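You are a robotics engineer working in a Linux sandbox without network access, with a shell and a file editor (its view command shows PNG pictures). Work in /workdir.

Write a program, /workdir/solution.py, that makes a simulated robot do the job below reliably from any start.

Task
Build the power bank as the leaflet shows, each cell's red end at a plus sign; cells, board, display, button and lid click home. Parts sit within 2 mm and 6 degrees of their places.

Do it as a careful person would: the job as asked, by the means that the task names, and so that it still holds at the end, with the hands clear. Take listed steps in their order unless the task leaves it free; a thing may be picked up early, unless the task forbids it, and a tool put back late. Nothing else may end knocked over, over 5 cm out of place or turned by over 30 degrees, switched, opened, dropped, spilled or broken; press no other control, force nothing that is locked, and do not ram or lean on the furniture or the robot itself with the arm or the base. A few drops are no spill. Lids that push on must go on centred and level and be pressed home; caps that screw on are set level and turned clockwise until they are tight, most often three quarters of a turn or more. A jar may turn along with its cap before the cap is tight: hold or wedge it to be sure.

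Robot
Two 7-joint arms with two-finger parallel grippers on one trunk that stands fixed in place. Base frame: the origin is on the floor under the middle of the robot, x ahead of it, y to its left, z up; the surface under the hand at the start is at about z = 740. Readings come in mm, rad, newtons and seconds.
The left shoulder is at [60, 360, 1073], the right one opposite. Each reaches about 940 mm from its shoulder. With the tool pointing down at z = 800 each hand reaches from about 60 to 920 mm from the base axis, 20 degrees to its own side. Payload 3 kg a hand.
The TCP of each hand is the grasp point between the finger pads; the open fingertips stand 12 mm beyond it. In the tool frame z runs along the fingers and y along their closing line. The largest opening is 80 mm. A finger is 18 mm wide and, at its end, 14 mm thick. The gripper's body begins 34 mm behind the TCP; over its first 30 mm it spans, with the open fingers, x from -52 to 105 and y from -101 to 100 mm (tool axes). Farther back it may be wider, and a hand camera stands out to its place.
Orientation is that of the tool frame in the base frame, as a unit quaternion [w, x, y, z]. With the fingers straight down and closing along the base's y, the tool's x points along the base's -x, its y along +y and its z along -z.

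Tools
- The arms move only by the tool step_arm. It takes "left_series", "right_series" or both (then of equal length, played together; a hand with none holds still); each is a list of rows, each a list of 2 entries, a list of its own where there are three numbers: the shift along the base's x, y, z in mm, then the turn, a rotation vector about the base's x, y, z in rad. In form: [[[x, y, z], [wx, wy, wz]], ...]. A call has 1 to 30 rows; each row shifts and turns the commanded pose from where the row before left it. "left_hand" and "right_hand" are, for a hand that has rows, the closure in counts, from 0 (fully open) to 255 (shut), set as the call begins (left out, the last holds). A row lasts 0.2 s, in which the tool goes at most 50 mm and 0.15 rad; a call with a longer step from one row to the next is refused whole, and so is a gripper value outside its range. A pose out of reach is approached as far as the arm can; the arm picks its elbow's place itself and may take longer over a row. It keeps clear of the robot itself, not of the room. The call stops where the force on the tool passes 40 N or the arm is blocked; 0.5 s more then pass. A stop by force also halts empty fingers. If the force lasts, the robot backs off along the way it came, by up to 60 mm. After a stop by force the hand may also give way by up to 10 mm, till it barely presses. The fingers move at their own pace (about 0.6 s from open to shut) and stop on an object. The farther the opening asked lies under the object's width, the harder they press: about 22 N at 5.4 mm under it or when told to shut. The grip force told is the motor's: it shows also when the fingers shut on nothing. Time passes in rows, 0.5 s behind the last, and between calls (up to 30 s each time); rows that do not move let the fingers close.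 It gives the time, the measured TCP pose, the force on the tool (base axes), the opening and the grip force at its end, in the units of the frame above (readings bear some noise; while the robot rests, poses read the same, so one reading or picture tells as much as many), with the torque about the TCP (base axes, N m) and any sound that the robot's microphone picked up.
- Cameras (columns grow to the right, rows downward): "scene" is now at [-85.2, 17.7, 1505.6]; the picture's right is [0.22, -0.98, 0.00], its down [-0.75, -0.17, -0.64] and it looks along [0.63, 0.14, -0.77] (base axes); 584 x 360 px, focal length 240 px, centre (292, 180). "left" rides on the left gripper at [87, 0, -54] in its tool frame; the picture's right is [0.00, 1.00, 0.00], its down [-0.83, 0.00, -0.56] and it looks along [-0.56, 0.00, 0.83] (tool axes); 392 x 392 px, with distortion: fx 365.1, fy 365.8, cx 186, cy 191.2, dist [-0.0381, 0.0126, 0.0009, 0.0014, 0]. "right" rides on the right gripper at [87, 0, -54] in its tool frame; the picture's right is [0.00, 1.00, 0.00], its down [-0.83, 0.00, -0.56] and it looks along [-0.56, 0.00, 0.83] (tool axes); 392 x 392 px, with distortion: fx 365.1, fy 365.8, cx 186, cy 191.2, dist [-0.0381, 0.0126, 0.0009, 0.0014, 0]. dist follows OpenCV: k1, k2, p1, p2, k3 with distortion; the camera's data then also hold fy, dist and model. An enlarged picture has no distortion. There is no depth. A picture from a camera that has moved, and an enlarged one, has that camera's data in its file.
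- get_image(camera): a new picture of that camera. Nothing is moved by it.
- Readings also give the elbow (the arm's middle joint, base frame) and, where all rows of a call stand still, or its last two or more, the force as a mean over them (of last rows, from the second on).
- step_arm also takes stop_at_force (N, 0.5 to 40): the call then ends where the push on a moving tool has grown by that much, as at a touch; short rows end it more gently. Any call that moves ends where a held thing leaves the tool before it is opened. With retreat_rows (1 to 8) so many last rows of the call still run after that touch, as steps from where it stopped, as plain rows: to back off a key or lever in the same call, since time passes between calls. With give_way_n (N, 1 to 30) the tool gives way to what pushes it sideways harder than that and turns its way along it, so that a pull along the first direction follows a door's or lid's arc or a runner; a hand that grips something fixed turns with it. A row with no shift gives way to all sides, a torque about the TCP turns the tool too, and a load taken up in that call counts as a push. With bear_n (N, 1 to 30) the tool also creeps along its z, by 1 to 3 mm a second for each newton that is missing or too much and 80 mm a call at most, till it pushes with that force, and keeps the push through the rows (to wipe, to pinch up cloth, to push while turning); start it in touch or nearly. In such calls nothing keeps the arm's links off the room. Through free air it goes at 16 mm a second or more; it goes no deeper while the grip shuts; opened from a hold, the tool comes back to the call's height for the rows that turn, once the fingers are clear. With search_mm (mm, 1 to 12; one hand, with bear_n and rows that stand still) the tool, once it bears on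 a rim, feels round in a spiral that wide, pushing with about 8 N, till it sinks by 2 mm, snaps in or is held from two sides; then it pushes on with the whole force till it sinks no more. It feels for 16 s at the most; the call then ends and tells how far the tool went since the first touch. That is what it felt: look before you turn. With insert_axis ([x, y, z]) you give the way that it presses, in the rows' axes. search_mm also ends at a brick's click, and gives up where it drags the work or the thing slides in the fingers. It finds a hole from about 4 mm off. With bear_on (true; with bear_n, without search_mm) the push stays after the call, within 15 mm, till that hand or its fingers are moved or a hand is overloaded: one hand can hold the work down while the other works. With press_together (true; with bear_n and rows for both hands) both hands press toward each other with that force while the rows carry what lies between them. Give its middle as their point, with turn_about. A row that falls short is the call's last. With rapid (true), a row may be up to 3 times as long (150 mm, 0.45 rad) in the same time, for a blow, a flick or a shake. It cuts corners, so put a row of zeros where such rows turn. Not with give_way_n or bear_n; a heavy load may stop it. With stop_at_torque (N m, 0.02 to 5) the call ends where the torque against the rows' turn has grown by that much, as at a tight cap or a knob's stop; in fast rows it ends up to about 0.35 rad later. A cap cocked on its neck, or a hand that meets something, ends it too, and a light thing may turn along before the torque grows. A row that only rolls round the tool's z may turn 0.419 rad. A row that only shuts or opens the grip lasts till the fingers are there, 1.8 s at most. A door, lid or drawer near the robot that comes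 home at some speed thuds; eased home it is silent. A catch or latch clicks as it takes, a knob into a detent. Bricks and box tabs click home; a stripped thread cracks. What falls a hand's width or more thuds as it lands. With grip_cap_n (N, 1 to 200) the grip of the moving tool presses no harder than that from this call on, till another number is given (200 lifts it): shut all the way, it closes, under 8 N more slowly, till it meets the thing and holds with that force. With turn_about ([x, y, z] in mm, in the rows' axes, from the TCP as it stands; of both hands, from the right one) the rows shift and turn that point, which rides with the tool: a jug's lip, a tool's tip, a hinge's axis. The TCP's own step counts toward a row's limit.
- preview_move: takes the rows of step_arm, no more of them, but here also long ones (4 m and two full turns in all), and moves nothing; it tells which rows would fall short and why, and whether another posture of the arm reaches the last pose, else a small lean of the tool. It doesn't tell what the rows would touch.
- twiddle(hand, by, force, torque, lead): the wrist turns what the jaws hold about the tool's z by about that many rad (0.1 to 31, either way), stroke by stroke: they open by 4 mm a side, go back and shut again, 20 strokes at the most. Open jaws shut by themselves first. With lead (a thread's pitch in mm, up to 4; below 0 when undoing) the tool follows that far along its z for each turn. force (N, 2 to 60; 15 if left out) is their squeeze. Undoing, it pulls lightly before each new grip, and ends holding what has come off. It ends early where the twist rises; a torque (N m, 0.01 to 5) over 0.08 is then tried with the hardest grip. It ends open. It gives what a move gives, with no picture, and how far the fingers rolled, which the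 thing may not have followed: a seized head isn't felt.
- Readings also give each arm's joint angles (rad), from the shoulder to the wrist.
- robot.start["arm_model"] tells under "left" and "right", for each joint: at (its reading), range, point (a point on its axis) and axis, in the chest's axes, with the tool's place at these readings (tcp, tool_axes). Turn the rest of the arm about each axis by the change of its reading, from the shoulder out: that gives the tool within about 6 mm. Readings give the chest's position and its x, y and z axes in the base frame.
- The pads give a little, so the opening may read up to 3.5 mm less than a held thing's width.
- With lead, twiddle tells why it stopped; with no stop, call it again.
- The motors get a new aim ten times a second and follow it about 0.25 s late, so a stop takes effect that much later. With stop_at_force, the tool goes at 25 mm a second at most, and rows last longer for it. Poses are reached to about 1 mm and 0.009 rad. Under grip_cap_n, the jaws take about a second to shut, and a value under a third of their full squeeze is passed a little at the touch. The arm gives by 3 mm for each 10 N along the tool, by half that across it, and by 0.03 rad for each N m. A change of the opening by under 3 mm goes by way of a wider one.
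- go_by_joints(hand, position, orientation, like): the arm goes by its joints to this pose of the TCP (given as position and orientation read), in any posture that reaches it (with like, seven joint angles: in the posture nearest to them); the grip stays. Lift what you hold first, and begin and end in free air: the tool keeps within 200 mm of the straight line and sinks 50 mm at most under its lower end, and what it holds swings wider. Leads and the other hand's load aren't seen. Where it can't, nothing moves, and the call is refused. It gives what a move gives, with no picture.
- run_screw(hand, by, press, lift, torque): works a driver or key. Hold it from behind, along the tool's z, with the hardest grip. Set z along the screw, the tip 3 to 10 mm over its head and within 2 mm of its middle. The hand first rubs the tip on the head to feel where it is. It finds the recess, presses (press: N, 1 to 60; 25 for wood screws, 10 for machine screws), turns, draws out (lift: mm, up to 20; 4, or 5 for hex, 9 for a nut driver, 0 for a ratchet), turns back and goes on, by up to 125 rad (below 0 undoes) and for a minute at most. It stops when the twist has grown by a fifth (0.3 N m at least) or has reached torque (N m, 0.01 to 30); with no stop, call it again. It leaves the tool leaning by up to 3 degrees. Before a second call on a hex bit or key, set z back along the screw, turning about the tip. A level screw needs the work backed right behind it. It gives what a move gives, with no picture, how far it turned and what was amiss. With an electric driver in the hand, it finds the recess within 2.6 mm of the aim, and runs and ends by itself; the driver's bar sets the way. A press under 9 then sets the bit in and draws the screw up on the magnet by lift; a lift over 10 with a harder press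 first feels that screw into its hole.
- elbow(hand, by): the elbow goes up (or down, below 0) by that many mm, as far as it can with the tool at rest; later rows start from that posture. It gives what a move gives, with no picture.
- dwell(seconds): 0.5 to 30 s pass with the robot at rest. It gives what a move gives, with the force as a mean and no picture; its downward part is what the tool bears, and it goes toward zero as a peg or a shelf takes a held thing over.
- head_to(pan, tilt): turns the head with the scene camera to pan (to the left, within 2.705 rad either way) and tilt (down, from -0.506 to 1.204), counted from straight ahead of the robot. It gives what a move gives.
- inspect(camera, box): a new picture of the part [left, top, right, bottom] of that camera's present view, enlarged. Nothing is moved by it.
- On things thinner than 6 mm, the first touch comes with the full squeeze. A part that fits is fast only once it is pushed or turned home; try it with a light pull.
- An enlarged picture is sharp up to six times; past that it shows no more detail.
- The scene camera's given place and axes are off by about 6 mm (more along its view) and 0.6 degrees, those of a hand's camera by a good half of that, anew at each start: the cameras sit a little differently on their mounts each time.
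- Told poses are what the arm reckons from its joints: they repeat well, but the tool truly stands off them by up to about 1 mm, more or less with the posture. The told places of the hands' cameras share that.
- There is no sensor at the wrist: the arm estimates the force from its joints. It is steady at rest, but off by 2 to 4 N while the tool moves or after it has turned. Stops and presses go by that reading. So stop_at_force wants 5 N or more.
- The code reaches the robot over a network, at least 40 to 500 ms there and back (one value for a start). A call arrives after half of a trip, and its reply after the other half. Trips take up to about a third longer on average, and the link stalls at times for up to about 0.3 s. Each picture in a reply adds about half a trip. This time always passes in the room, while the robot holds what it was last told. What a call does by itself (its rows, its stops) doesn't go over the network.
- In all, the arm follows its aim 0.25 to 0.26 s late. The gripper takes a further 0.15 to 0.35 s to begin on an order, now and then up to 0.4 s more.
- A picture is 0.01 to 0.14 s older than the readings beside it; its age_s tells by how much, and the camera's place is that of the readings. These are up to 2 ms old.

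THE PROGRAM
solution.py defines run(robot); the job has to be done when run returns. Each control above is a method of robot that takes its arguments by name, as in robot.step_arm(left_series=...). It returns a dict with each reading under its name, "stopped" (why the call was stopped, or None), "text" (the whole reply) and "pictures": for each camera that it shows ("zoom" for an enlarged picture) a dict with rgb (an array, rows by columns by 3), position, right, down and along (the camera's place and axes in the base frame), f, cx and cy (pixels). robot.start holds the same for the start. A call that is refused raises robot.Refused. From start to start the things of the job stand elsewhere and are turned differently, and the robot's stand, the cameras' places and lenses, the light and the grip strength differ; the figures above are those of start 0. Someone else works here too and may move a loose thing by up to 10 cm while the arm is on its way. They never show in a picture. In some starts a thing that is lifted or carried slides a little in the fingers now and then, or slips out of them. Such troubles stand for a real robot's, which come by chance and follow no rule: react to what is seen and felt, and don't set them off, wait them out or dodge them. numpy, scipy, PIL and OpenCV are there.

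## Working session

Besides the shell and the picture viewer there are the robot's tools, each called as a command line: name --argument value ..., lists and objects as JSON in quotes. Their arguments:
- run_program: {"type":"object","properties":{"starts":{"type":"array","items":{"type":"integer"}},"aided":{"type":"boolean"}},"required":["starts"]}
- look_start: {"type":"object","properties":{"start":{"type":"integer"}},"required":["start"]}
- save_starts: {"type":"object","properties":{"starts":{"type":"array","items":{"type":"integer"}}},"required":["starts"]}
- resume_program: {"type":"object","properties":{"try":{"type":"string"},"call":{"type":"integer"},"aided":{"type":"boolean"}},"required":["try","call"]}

Start 0 reads:
time: 0.0
left_position: [542.9, 320.4, 1019.7]
left_orientation: [-0.001, 0.0, 1.0, 0.001]
left_contact_force: [0.0, 0.0, 0.0]
left_wrist_torque: [0.0, 0.0, 0.0]
left_gripper_width: 80.0
left_grasp_force: 0.0
left_joint angles: [0.028, -0.124, 0.054, 2.354, 0.005, 0.913, 0.077]
left_elbow: [103.0, 354.0, 1397.1]
right_position: [625.7, -218.2, 984.0]
right_orientation: [0.0, 0.0, 1.0, 0.0]
right_contact_force: [0.0, 0.0, 0.0]
right_wrist_torque: [0.0, 0.0, 0.0]
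right_gripper_width: 80.0
right_grasp_force: 0.2
right_joint angles: [0.166, 0.201, 0.082, 2.046, -0.021, 0.895, 0.262]
right_elbow: [200.1, -330.1, 1365.9]
chest position: [-0.1, -0.1, 1073.1]
chest axes: [[1.0, -0.0002, 0.0], [0.0002, 1.0, 0.0], [0.0, 0.0, 1.0]]
head pan, tilt: [0.222, 0.873]
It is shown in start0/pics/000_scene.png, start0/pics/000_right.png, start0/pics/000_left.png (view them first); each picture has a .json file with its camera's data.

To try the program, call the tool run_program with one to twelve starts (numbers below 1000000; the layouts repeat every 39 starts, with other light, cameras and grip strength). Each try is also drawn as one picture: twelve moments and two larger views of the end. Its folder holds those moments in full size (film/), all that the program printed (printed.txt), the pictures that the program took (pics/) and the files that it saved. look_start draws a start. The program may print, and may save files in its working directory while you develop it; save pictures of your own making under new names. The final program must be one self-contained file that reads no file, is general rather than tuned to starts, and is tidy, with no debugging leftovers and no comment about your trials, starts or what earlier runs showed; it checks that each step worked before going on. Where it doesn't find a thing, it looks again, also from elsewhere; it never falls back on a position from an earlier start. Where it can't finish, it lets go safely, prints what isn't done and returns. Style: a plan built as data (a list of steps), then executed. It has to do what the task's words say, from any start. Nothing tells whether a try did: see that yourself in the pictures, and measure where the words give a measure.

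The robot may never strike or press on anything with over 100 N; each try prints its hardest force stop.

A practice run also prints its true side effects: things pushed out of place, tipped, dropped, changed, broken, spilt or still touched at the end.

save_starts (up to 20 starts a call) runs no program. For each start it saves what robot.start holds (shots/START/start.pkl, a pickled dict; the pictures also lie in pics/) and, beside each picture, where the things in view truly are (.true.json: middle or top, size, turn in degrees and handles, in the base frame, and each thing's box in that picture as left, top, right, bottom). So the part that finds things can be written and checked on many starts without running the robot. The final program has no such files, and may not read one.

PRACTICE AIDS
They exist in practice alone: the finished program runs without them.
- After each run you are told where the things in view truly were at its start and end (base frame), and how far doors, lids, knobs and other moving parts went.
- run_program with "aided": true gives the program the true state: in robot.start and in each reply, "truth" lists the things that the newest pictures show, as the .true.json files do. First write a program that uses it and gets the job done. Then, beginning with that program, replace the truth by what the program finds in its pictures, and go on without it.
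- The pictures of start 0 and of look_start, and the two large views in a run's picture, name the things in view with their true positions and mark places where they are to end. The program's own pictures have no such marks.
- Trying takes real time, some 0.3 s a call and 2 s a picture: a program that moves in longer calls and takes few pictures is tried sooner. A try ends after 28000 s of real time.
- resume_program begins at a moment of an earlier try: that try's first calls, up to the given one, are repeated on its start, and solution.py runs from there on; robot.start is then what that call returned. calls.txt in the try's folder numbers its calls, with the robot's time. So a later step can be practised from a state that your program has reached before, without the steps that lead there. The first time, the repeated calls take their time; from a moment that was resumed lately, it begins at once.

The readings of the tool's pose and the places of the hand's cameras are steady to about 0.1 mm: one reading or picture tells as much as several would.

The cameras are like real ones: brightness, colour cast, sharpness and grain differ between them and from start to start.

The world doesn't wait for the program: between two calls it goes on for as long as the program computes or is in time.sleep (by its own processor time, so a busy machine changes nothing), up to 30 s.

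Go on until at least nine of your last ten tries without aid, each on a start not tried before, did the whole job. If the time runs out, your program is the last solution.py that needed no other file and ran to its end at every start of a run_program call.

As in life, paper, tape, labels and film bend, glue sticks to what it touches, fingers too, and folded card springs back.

```bash
cd /workdir; ls -laR . | head -50; cat start0/pics/*.json; nproc; free -g; python3 -c "import cv2, scipy, numpy, sys; print(cv2.__version__, scipy.__version__, numpy.__version__, sys.version)"
```

```text
.:
total 16
drwxr-xr-x  4 agent agent 4096 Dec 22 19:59 .
drwxr-xr-x 22 root  root  4096 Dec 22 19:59 ..
drwxr-xr-x  2 agent agent 4096 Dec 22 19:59 pics
drwxr-xr-x  3 agent agent 4096 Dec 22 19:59 start0

./pics:
total 8
drwxr-xr-x 2 agent agent 4096 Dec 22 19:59 .
drwxr-xr-x 4 agent agent 4096 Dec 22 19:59 ..

./start0:
total 12
drwxr-xr-x 3 agent agent 4096 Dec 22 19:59 .
drwxr-xr-x 4 agent agent 4096 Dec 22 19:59 ..
drwxr-xr-x 2 agent agent 4096 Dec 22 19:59 pics

./start0/pics:
total 724
drwxr-xr-x 2 agent agent   4096 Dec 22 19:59 .
drwxr-xr-x 3 agent agent   4096 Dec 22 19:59 ..
-rw-r--r-- 1 agent agent    268 Jan  1  1970 000_left.json
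-rw-r--r-- 1 agent agent 176380 Jan  1  1970 000_left.png
-rw-r--r-- 1 agent agent    274 Jan  1  1970 000_right.json
-rw-r--r-- 1 agent agent 200443 Jan  1  1970 000_right.png
-rw-r--r-- 1 agent agent    194 Jan  1  1970 000_scene.json
-rw-r--r-- 1 agent agent 336353 Jan  1  1970 000_scene.png
{"position": [456.5, 320.2, 1073.2], "right": [0.0004, 1.0, 0.002], "down": [0.827, -0.0014, 0.5623], "along": [0.5623, 0.0015, -0.827], "f": 365.1, "cx": 186.0, "cy": 191.2, "fy": 365.8, "dist": [-0.0381, 0.0126, 0.0009, 0.0014, 0], "model": "radial", "age_s": 0.035}{"position": [538.3, -218.7, 1037.0], "right": [0.0009, 1.0, -0.0002], "down": [0.8254, -0.0006, 0.5645], "along": [0.5645, -0.0007, -0.8254], "f": 365.1, "cx": 186.0, "cy": 191.2, "fy": 365.8, "dist": [-0.0381, 0.0126, 0.0009, 0.0014, 0], "model": "radial", "age_s": 0.038}{"position": [-85.2, 17.7, 1505.6], "right": [0.2192, -0.9757, 0.0], "down": [-0.7477, -0.168, -0.6425], "along": [0.6268, 0.1408, -0.7663], "f": 240.3, "cx": 292.0, "cy": 180.0, "age_s": 0.027}2
               total        used        free      shared  buff/cache   available
Mem:               3           0           3           0           0           3
Swap:              0           0           0
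4.12.0 1.16.1 2.3.5 3.13.15 (main, Aug  5 2026, 12:25:43) [GCC 15.3.0]
```

View /workdir/start0/pics/000_scene.png

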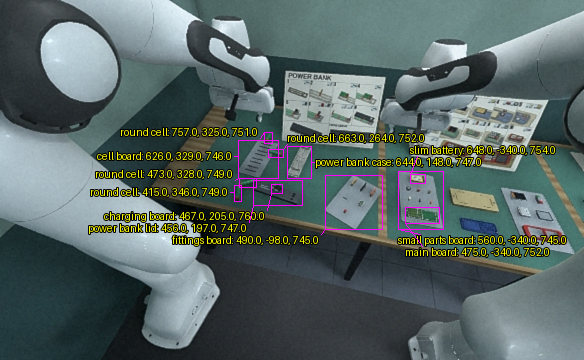

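View /workdir/start0/pics/000_right.png

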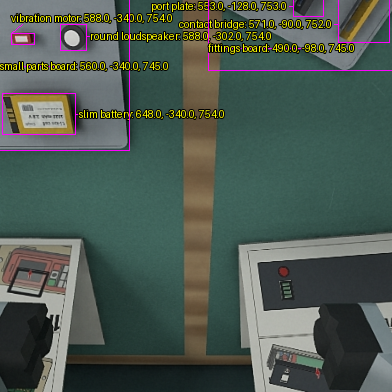

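View /workdir/start0/pics/000_left.png

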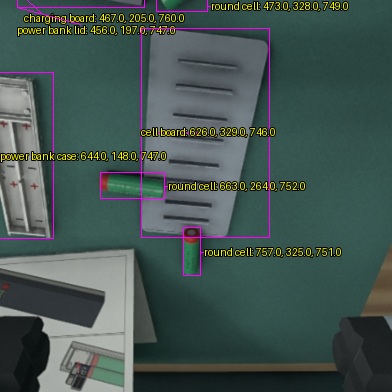

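save_starts --starts '[0,1,2,3,4,5,6,7,8,9,10,11,12,13,14,15,16,17,18,19]'

```text
shots/0: start.pkl, pics/000_scene.true.json, pics/000_right.true.json, pics/000_left.true.json
shots/1: start.pkl, pics/000_scene.true.json, pics/000_right.true.json, pics/000_left.true.json
shots/2: start.pkl, pics/000_scene.true.json, pics/000_right.true.json, pics/000_left.true.json
shots/3: start.pkl, pics/000_scene.true.json, pics/000_right.true.json, pics/000_left.true.json
shots/4: start.pkl, pics/000_scene.true.json, pics/000_right.true.json, pics/000_left.true.json
shots/5: start.pkl, pics/000_scene.true.json, pics/000_right.true.json, pics/000_left.true.json
shots/6: start.pkl, pics/000_scene.true.json, pics/000_right.true.json, pics/000_left.true.json
shots/7: start.pkl, pics/000_scene.true.json, pics/000_right.true.json, pics/000_left.true.json
shots/8: start.pkl, pics/000_scene.true.json, pics/000_right.true.json, pics/000_left.true.json
shots/9: start.pkl, pics/000_scene.true.json, pics/000_right.true.json, pics/000_left.true.json
shots/10: start.pkl, pics/000_scene.true.json, pics/000_right.true.json, pics/000_left.true.json
shots/11: start.pkl, pics/000_scene.true.json, pics/000_right.true.json, pics/000_left.true.json
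shots/12: start.pkl, pics/000_scene.true.json, pics/000_right.true.json, pics/000_left.true.json
shots/13: start.pkl, pics/000_scene.true.json, pics/000_right.true.json, pics/000_left.true.json
shots/14: start.pkl, pics/000_scene.true.json, pics/000_right.true.json, pics/000_left.true.json
shots/15: start.pkl, pics/000_scene.true.json, pics/000_right.true.json, pics/000_left.true.json
shots/16: start.pkl, pics/000_scene.true.json, pics/000_right.true.json, pics/000_left.true.json
shots/17: start.pkl, pics/000_scene.true.json, pics/000_right.true.json, pics/000_left.true.json
shots/18: start.pkl, pics/000_scene.true.json, pics/000_right.true.json, pics/000_left.true.json
shots/19: start.pkl, pics/000_scene.true.json, pics/000_right.true.json, pics/000_left.true.json
```

look_start --start 1

```text
time: 0.0
left_position: [471.4, 224.3, 1007.6]
left_orientation: [0.0, 0.001, 1.0, 0.0]
left_contact_force: [0.0, 0.0, 0.0]
left_wrist_torque: [0.0, 0.0, 0.0]
left_gripper_width: 80.0
left_grasp_force: 0.0
left_joint angles: [0.18, -0.264, 0.138, 2.534, 0.047, 0.869, 0.283]
left_elbow: [55.0, 348.7, 1399.1]
right_position: [588.9, -170.4, 1051.7]
right_orientation: [0.0, 0.001, 1.0, 0.0]
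right_contact_force: [0.0, 0.0, 0.0]
right_wrist_torque: [0.0, 0.0, 0.0]
right_gripper_width: 80.0
right_grasp_force: 0.1
right_joint angles: [0.26, 0.061, 0.086, 2.044, -0.007, 1.037, 0.351]
right_elbow: [156.0, -326.9, 1383.0]
chest position: [-0.0, -0.2, 1073.0]
chest axes: [[1.0, -0.0002, 0.0], [0.0002, 1.0, 0.0], [0.0, 0.0, 1.0]]
head pan, tilt: [0.26, 0.815]
pictures: runs/002_start1/pics/000_scene.png, runs/002_start1/pics/000_right.png, runs/002_start1/pics/000_left.png
```

```bash
cd /workdir; ls -R shots/0; cat shots/0/pics/000_scene.true.json; echo; cat shots/0/pics/000_right.true.json; echo;  cat shots/0/pics/000_left.true.json; python3 -c "
import pickle
d=pickle.load(open('shots/0/start.pkl','rb'))
for k,v in d.items():
    if k=='pictures':
        for c,p in v.items(): print(c,{a:(b if a!='rgb' else b.shape) for a,b in p.items()})
    else: print(k,':',v)
"
```

```text
shots/0:
pics
start.pkl

shots/0/pics:
000_left.json
000_left.png
000_left.true.json
000_right.json
000_right.png
000_right.true.json
000_scene.json
000_scene.png
000_scene.true.json
{"time_s": 0.0, "things": [{"name": "power bank case", "centre": [644.0, 148.0, 747.0], "size": [184.0, 49.0, 15.0], "yaw": 173.0, "tilt": 0, "foot_top_z": [740.0, 755.0], "box": [287, 146, 311, 178]}, {"name": "contact bridge", "centre": [571.0, -90.0, 752.0], "size": [4.0, 41.0, 17.0], "yaw": -115.0, "tilt": 0, "foot_top_z": [744.0, 761.0]}, {"name": "port plate", "centre": [553.0, -128.0, 753.0], "size": [5.0, 41.0, 19.0], "yaw": -115.0, "tilt": 0, "foot_top_z": [744.0, 763.0]}, {"name": "round cell", "centre": [473.0, 328.0, 749.0], "size": [65.0, 18.0, 18.0], "yaw": 124.0, "tilt": 68, "foot_top_z": [737.0, 761.0], "box": [239, 178, 256, 187]}, {"name": "round cell", "centre": [415.0, 346.0, 749.0], "size":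 [65.0, 18.0, 18.0], "yaw": -165.0, "tilt": 0, "foot_top_z": [740.0, 758.0], "box": [234, 185, 241, 201]}, {"name": "round cell", "centre": [663.0, 264.0, 752.0], "size": [65.0, 18.0, 18.0], "yaw": -96.0, "tilt": 6, "foot_top_z": [740.0, 764.0], "box": [268, 149, 283, 157]}, {"name": "round cell", "centre": [757.0, 325.0, 751.0], "size": [65.0, 18.0, 18.0], "yaw": 179.0, "tilt": 4, "foot_top_z": [740.0, 763.0], "box": [264, 132, 272, 143]}, {"name": "charging board", "centre": [467.0, 205.0, 760.0], "size": [26.0, 38.0, 13.0], "yaw": 152.0, "tilt": 0, "foot_top_z": [754.0, 767.0], "box": [271, 184, 282, 193]}, {"name": "power bank lid", "centre": [456.0, 197.0, 747.0], "size": [184.0, 49.0, 14.0], "yaw": -99.0, "tilt": 0, "foot_top_z": [740.0, 754.0], "box": [253, 180, 302, 205]}, {"name": "round loudspeaker", "centre": [588.0, -302.0, 754.0], "size": [18.0, 18.0, 5.0], "yaw": -90.0, "tilt": 0, "foot_top_z": [751.0, 756.0]}, {"name": "slim battery", "centre": [648.0, -340.0, 754.0], "size": [53.0, 34.0, 5.0], "yaw": -90.0, "tilt": 0, "foot_top_z": [751.0, 756.0], "box": [410, 174, 425, 183]}, {"name": "vibration motor", "centre": [588.0, -340.0, 754.0], "size": [14.0, 7.0, 5.0], "yaw": -90.0, "tilt": 0, "foot_top_z": [751.0, 756.0]}, {"name": "small parts board", "centre": [560.0, -340.0, 745.0], "size": [140.0, 250.0, 11.0], "yaw": -90.0, "tilt": 0, "foot_top_z": [740.0, 751.0], "box": [398, 171, 443, 229]}, {"name": "cell board", "centre": [626.0, 329.0, 746.0], "size": [100.0, 220.0, 12.0], "yaw": -96.0, "tilt": 0, "foot_top_z": [740.0, 752.0], "box": [238, 140, 278, 178]}, {"name": "fittings board", "centre": [490.0, -98.0, 745.0], "size": [130.0, 220.0, 11.0], "yaw": -115.0, "tilt": 0, "foot_top_z": [740.0, 751.0], "box": [325, 175, 382, 229]}, {"name": "main board",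 "centre": [475.0, -340.0, 752.0], "size": [112.0, 45.0, 3.0], "yaw": -90.0, "tilt": 0, "foot_top_z": [751.0, 754.0], "box": [405, 207, 439, 223]}]}
{"time_s": 0.0, "things": [{"name": "power bank case", "centre": [644.0, 148.0, 747.0], "size": [184.0, 49.0, 15.0], "yaw": 173.0, "tilt": 0, "foot_top_z": [740.0, 755.0]}, {"name": "contact bridge", "centre": [571.0, -90.0, 752.0], "size": [4.0, 41.0, 17.0], "yaw": -115.0, "tilt": 0, "foot_top_z": [744.0, 761.0], "box": [338, -16, 389, 42]}, {"name": "port plate", "centre": [553.0, -128.0, 753.0], "size": [5.0, 41.0, 19.0], "yaw": -115.0, "tilt": 0, "foot_top_z": [744.0, 763.0], "box": [293, -17, 323, 16]}, {"name": "round cell", "centre": [473.0, 328.0, 749.0], "size": [65.0, 18.0, 18.0], "yaw": 124.0, "tilt": 68, "foot_top_z": [737.0, 761.0]}, {"name": "round cell", "centre": [415.0, 346.0, 749.0], "size": [65.0, 18.0, 18.0], "yaw": -165.0, "tilt": 0, "foot_top_z": [740.0, 758.0]}, {"name": "round cell", "centre": [663.0, 264.0, 752.0], "size": [65.0, 18.0, 18.0], "yaw": -96.0, "tilt": 6, "foot_top_z": [740.0, 764.0]}, {"name": "round cell", "centre": [757.0, 325.0, 751.0], "size": [65.0, 18.0, 18.0], "yaw": 179.0, "tilt": 4, "foot_top_z": [740.0, 763.0]}, {"name": "charging board", "centre": [467.0, 205.0, 760.0], "size": [26.0, 38.0, 13.0], "yaw": 152.0, "tilt": 0, "foot_top_z": [754.0, 767.0]}, {"name": "power bank lid", "centre": [456.0, 197.0, 747.0], "size": [184.0, 49.0, 14.0], "yaw": -99.0, "tilt": 0, "foot_top_z": [740.0, 754.0]}, {"name": "round loudspeaker", "centre": [588.0, -302.0, 754.0], "size": [18.0, 18.0, 5.0], "yaw": -90.0, "tilt": 0, "foot_top_z": [751.0, 756.0], "box": [60, 24, 86, 50]}, {"name": "slim battery", "centre": [648.0, -340.0, 754.0], "size": [53.0, 34.0, 5.0], "yaw": -90.0, "tilt": 0, "foot_top_z":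 [751.0, 756.0], "box": [2, 93, 75, 134]}, {"name": "vibration motor", "centre": [588.0, -340.0, 754.0], "size": [14.0, 7.0, 5.0], "yaw": -90.0, "tilt": 0, "foot_top_z": [751.0, 756.0], "box": [11, 33, 34, 44]}, {"name": "small parts board", "centre": [560.0, -340.0, 745.0], "size": [140.0, 250.0, 11.0], "yaw": -90.0, "tilt": 0, "foot_top_z": [740.0, 751.0], "box": [-21, -17, 129, 150]}, {"name": "cell board", "centre": [626.0, 329.0, 746.0], "size": [100.0, 220.0, 12.0], "yaw": -96.0, "tilt": 0, "foot_top_z": [740.0, 752.0]}, {"name": "fittings board", "centre": [490.0, -98.0, 745.0], "size": [130.0, 220.0, 11.0], "yaw": -115.0, "tilt": 0, "foot_top_z": [740.0, 751.0], "box": [208, -17, 394, 70]}, {"name": "main board", "centre": [475.0, -340.0, 752.0], "size": [112.0, 45.0, 3.0], "yaw": -90.0, "tilt": 0, "foot_top_z": [751.0, 754.0]}]}
{"time_s": 0.0, "things": [{"name": "power bank case", "centre": [644.0, 148.0, 747.0], "size": [184.0, 49.0, 15.0], "yaw": 173.0, "tilt": 0, "foot_top_z": [740.0, 755.0], "box": [-22, 72, 53, 238]}, {"name": "contact bridge", "centre": [571.0, -90.0, 752.0], "size": [4.0, 41.0, 17.0], "yaw": -115.0, "tilt": 0, "foot_top_z": [744.0, 761.0]}, {"name": "port plate", "centre": [553.0, -128.0, 753.0], "size": [5.0, 41.0, 19.0], "yaw": -115.0, "tilt": 0, "foot_top_z": [744.0, 763.0]}, {"name": "round cell", "centre": [473.0, 328.0, 749.0], "size": [65.0, 18.0, 18.0], "yaw": 124.0, "tilt": 68, "foot_top_z": [737.0, 761.0], "box": [156, -17, 207, 11]}, {"name": "round cell", "centre": [415.0, 346.0, 749.0], "size": [65.0, 18.0, 18.0], "yaw": -165.0, "tilt": 0, "foot_top_z": [740.0, 758.0]}, {"name": "round cell", "centre": [663.0, 264.0, 752.0], "size": [65.0, 18.0, 18.0], "yaw": -96.0, "tilt": 6, "foot_top_z": [740.0, 764.0], "box": [100, 172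, 164, 198]}, {"name": "round cell", "centre": [757.0, 325.0, 751.0], "size": [65.0, 18.0, 18.0], "yaw": 179.0, "tilt": 4, "foot_top_z": [740.0, 763.0], "box": [183, 227, 200, 275]}, {"name": "charging board", "centre": [467.0, 205.0, 760.0], "size": [26.0, 38.0, 13.0], "yaw": 152.0, "tilt": 0, "foot_top_z": [754.0, 767.0], "box": [24, -16, 56, -3]}, {"name": "power bank lid", "centre": [456.0, 197.0, 747.0], "size": [184.0, 49.0, 14.0], "yaw": -99.0, "tilt": 0, "foot_top_z": [740.0, 754.0], "box": [17, -17, 144, 7]}, {"name": "round loudspeaker", "centre": [588.0, -302.0, 754.0], "size": [18.0, 18.0, 5.0], "yaw": -90.0, "tilt": 0, "foot_top_z": [751.0, 756.0]}, {"name": "slim battery", "centre": [648.0, -340.0, 754.0], "size": [53.0, 34.0, 5.0], "yaw": -90.0, "tilt": 0, "foot_top_z": [751.0, 756.0]}, {"name": "vibration motor", "centre": [588.0, -340.0, 754.0], "size": [14.0, 7.0, 5.0], "yaw": -90.0, "tilt": 0, "foot_top_z": [751.0, 756.0]}, {"name": "small parts board", "centre": [560.0, -340.0, 745.0], "size": [140.0, 250.0, 11.0], "yaw": -90.0, "tilt": 0, "foot_top_z": [740.0, 751.0]}, {"name": "cell board", "centre": [626.0, 329.0, 746.0], "size": [100.0, 220.0, 12.0], "yaw": -96.0, "tilt": 0, "foot_top_z": [740.0, 752.0], "box": [141, 28, 269, 237]}, {"name": "fittings board", "centre": [490.0, -98.0, 745.0], "size": [130.0, 220.0, 11.0], "yaw": -115.0, "tilt": 0, "foot_top_z": [740.0, 751.0]}, {"name": "main board", "centre": [475.0, -340.0, 752.0], "size": [112.0, 45.0, 3.0], "yaw": -90.0, "tilt": 0, "foot_top_z": [751.0, 754.0]}]}stopped : None
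text : time: 0.0
left_position: [542.9, 320.4, 1019.7]
left_orientation: [-0.001, 0.0, 1.0, 0.001]
left_contact_force: [0.0, 0.0, 0.0]
left_wrist_torque: [0.0, 0.0, 0.0]
left_gripper_width: 80.0
left_grasp_force: 0.0
left_joint angles: [0.028, -0.124, 0.054, 2.354, 0.005, 0.913, 0.077]
left_elbow: [103.0, 354.0, 1397.1]
right_position: [625.7, -218.2, 984.0]
right_orientation: [0.0, 0.0, 1.0, 0.0]
right_contact_force: [0.0, 0.0, 0.0]
right_wrist_torque: [0.0, 0.0, 0.0]
right_gripper_width: 80.0
right_grasp_force: 0.2
right_joint angles: [0.166, 0.201, 0.082, 2.046, -0.021, 0.895, 0.262]
right_elbow: [200.1, -330.1, 1365.9]
chest position: [-0.1, -0.1, 1073.1]
chest axes: [[1.0, -0.0002, 0.0], [0.0002, 1.0, 0.0], [0.0, 0.0, 1.0]]
head pan, tilt: [0.222, 0.873]
time : 0.0
left_position : [542.9, 320.4, 1019.7]
left_orientation : [-0.001, 0.0, 1.0, 0.001]
left_contact_force : [0.0, 0.0, 0.0]
left_wrist_torque : [0.0, 0.0, 0.0]
left_gripper_width : 80.0
left_grasp_force : 0.0
left_joint angles : [0.028, -0.124, 0.054, 2.354, 0.005, 0.913, 0.077]
left_elbow : [103.0, 354.0, 1397.1]
right_position : [625.7, -218.2, 984.0]
right_orientation : [0.0, 0.0, 1.0, 0.0]
right_contact_force : [0.0, 0.0, 0.0]
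right_wrist_torque : [0.0, 0.0, 0.0]
right_gripper_width : 80.0
right_grasp_force : 0.2
right_joint angles : [0.166, 0.201, 0.082, 2.046, -0.021, 0.895, 0.262]
right_elbow : [200.1, -330.1, 1365.9]
chest position : [-0.1, -0.1, 1073.1]
chest axes : [[1.0, -0.0002, 0.0], [0.0002, 1.0, 0.0], [0.0, 0.0, 1.0]]
head pan, tilt : [0.222, 0.873]
scene {'position': array([ -85.2,   17.7, 1505.6]), 'right': array([ 0.2192, -0.9757,  0.    ]), 'down': array([-0.7477, -0.168 , -0.6425]), 'along': array([ 0.6268,  0.1408, -0.7663]), 'f': 240.3, 'cx': 292.0, 'cy': 180.0, 'age_s': 0.027, 'rgb': (360, 584, 3)}
right {'position': array([ 538.3, -218.7, 1037. ]), 'right': array([ 9.e-04,  1.e+00, -2.e-04]), 'down': array([ 8.254e-01, -6.000e-04,  5.645e-01]), 'along': array([ 5.645e-01, -7.000e-04, -8.254e-01]), 'f': 365.1, 'cx': 186.0, 'cy': 191.2, 'fy': 365.8, 'dist': array([-0.0381,  0.0126,  0.0009,  0.0014,  0.    ]), 'model': 'radial', 'age_s': 0.038, 'rgb': (392, 392, 3)}
left {'position': array([ 456.5,  320.2, 1073.2]), 'right': array([4.e-04, 1.e+00, 2.e-03]), 'down': array([ 0.827 , -0.0014,  0.5623]), 'along': array([ 0.5623,  0.0015, -0.827 ]), 'f': 365.1, 'cx': 186.0, 'cy': 191.2, 'fy': 365.8, 'dist': array([-0.0381,  0.0126,  0.0009,  0.0014,  0.    ]), 'model': 'radial', 'age_s': 0.035, 'rgb': (392, 392, 3)}
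arm_model : {'left': {'at': [0.02758, -0.12427, 0.05393, 2.35393, 0.00576, 0.91368, 0.07767], 'range': [[-2.86234, 2.86234], [-1.72788, 1.72788], [-2.86234, 2.86234], [0.10472, 3.03687], [-2.86234, 2.86234], [-0.57596, 3.12414], [-3.64774, 2.07694]], 'point': [[60.0, 360.0, 0.0], [60.0, 360.0, 0.0], [20.8, 361.1, 313.6], [102.4, 354.4, 323.8], [455.5, 326.8, 153.8], [455.5, 326.8, 153.8], [543.0, 320.3, 46.7]], 'axis': [[0.0, 0.0, -1.0], [0.0276, 0.9996, 0.0], [0.1239, -0.0034, -0.9923], [0.081, 0.9967, 0.0067], [-0.7883, 0.06, 0.6124], [0.0775, 0.997, 0.0022], [0.0017, -0.0023, 1.0]], 'slides': [False, False, False, False, False, False, False], 'tcp': [542.8, 320.5, -53.3], 'tool_axes': [[-1.0, 0.0, 0.0017], [0.0, 1.0, 0.0023], [-0.0017, 0.0023, -1.0]]}, 'right': {'at': [0.16633, 0.20036, 0.08255, 2.04553, -0.02129, 0.8957, 0.26093], 'range': [[-2.86234, 2.86234], [-1.72788, 1.72788], [-2.86234, 2.86234], [0.10472, 3.03687], [-2.86234, 2.86234], [-0.57596, 3.12414], [-3.64774, 2.07694]], 'point': [[60.0, -360.0, 0.0], [60.0, -360.0, 0.0], [122.0, -349.6, 309.7], [200.4, -329.5, 293.3], [540.4, -240.7, 118.0], [540.4, -240.7, 118.0], [625.5, -218.1, 11.0]], 'axis': [[0.0, 0.0, 1.0], [-0.1655, 0.9862, 0.0], [0.1963, 0.033, 0.98], [-0.2447, 0.9695, 0.0164], [0.7548, 0.2011, -0.6244], [-0.2576, 0.9662, -0.0002], [0.0008, 0.0, -1.0]], 'slides': [False, False, False, False, False, False, False], 'tcp': [625.6, -218.1, -89.0], 'tool_axes': [[-1.0, 0.0004, -0.0008], [0.0004, 1.0, 0.0], [0.0008, 0.0, -1.0]]}}
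```

View /workdir/runs/002_start1/pics/000_scene.png

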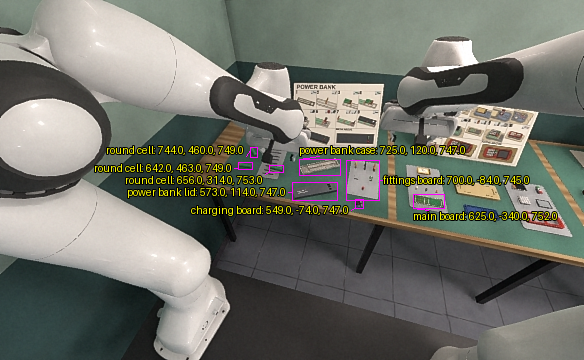

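save_starts --starts '[20,21,22,23,24,25,26,27,28,29,30,31,32,33,34,35,36,37,38]'

```text
shots/20: start.pkl, pics/000_scene.true.json, pics/000_right.true.json, pics/000_left.true.json
shots/21: start.pkl, pics/000_scene.true.json, pics/000_right.true.json, pics/000_left.true.json
shots/22: start.pkl, pics/000_scene.true.json, pics/000_right.true.json, pics/000_left.true.json
shots/23: start.pkl, pics/000_scene.true.json, pics/000_right.true.json, pics/000_left.true.json
shots/24: start.pkl, pics/000_scene.true.json, pics/000_right.true.json, pics/000_left.true.json
shots/25: start.pkl, pics/000_scene.true.json, pics/000_right.true.json, pics/000_left.true.json
shots/26: start.pkl, pics/000_scene.true.json, pics/000_right.true.json, pics/000_left.true.json
shots/27: start.pkl, pics/000_scene.true.json, pics/000_right.true.json, pics/000_left.true.json
shots/28: start.pkl, pics/000_scene.true.json, pics/000_right.true.json, pics/000_left.true.json
shots/29: start.pkl, pics/000_scene.true.json, pics/000_right.true.json, pics/000_left.true.json
shots/30: start.pkl, pics/000_scene.true.json, pics/000_right.true.json, pics/000_left.true.json
shots/31: start.pkl, pics/000_scene.true.json, pics/000_right.true.json, pics/000_left.true.json
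shots/32: start.pkl, pics/000_scene.true.json, pics/000_right.true.json, pics/000_left.true.json
shots/33: start.pkl, pics/000_scene.true.json, pics/000_right.true.json, pics/000_left.true.json
shots/34: start.pkl, pics/000_scene.true.json, pics/000_right.true.json, pics/000_left.true.json
shots/35: start.pkl, pics/000_scene.true.json, pics/000_right.true.json, pics/000_left.true.json
shots/36: start.pkl, pics/000_scene.true.json, pics/000_right.true.json, pics/000_left.true.json
shots/37: start.pkl, pics/000_scene.true.json, pics/000_right.true.json, pics/000_left.true.json
shots/38: start.pkl, pics/000_scene.true.json, pics/000_right.true.json, pics/000_left.true.json
```

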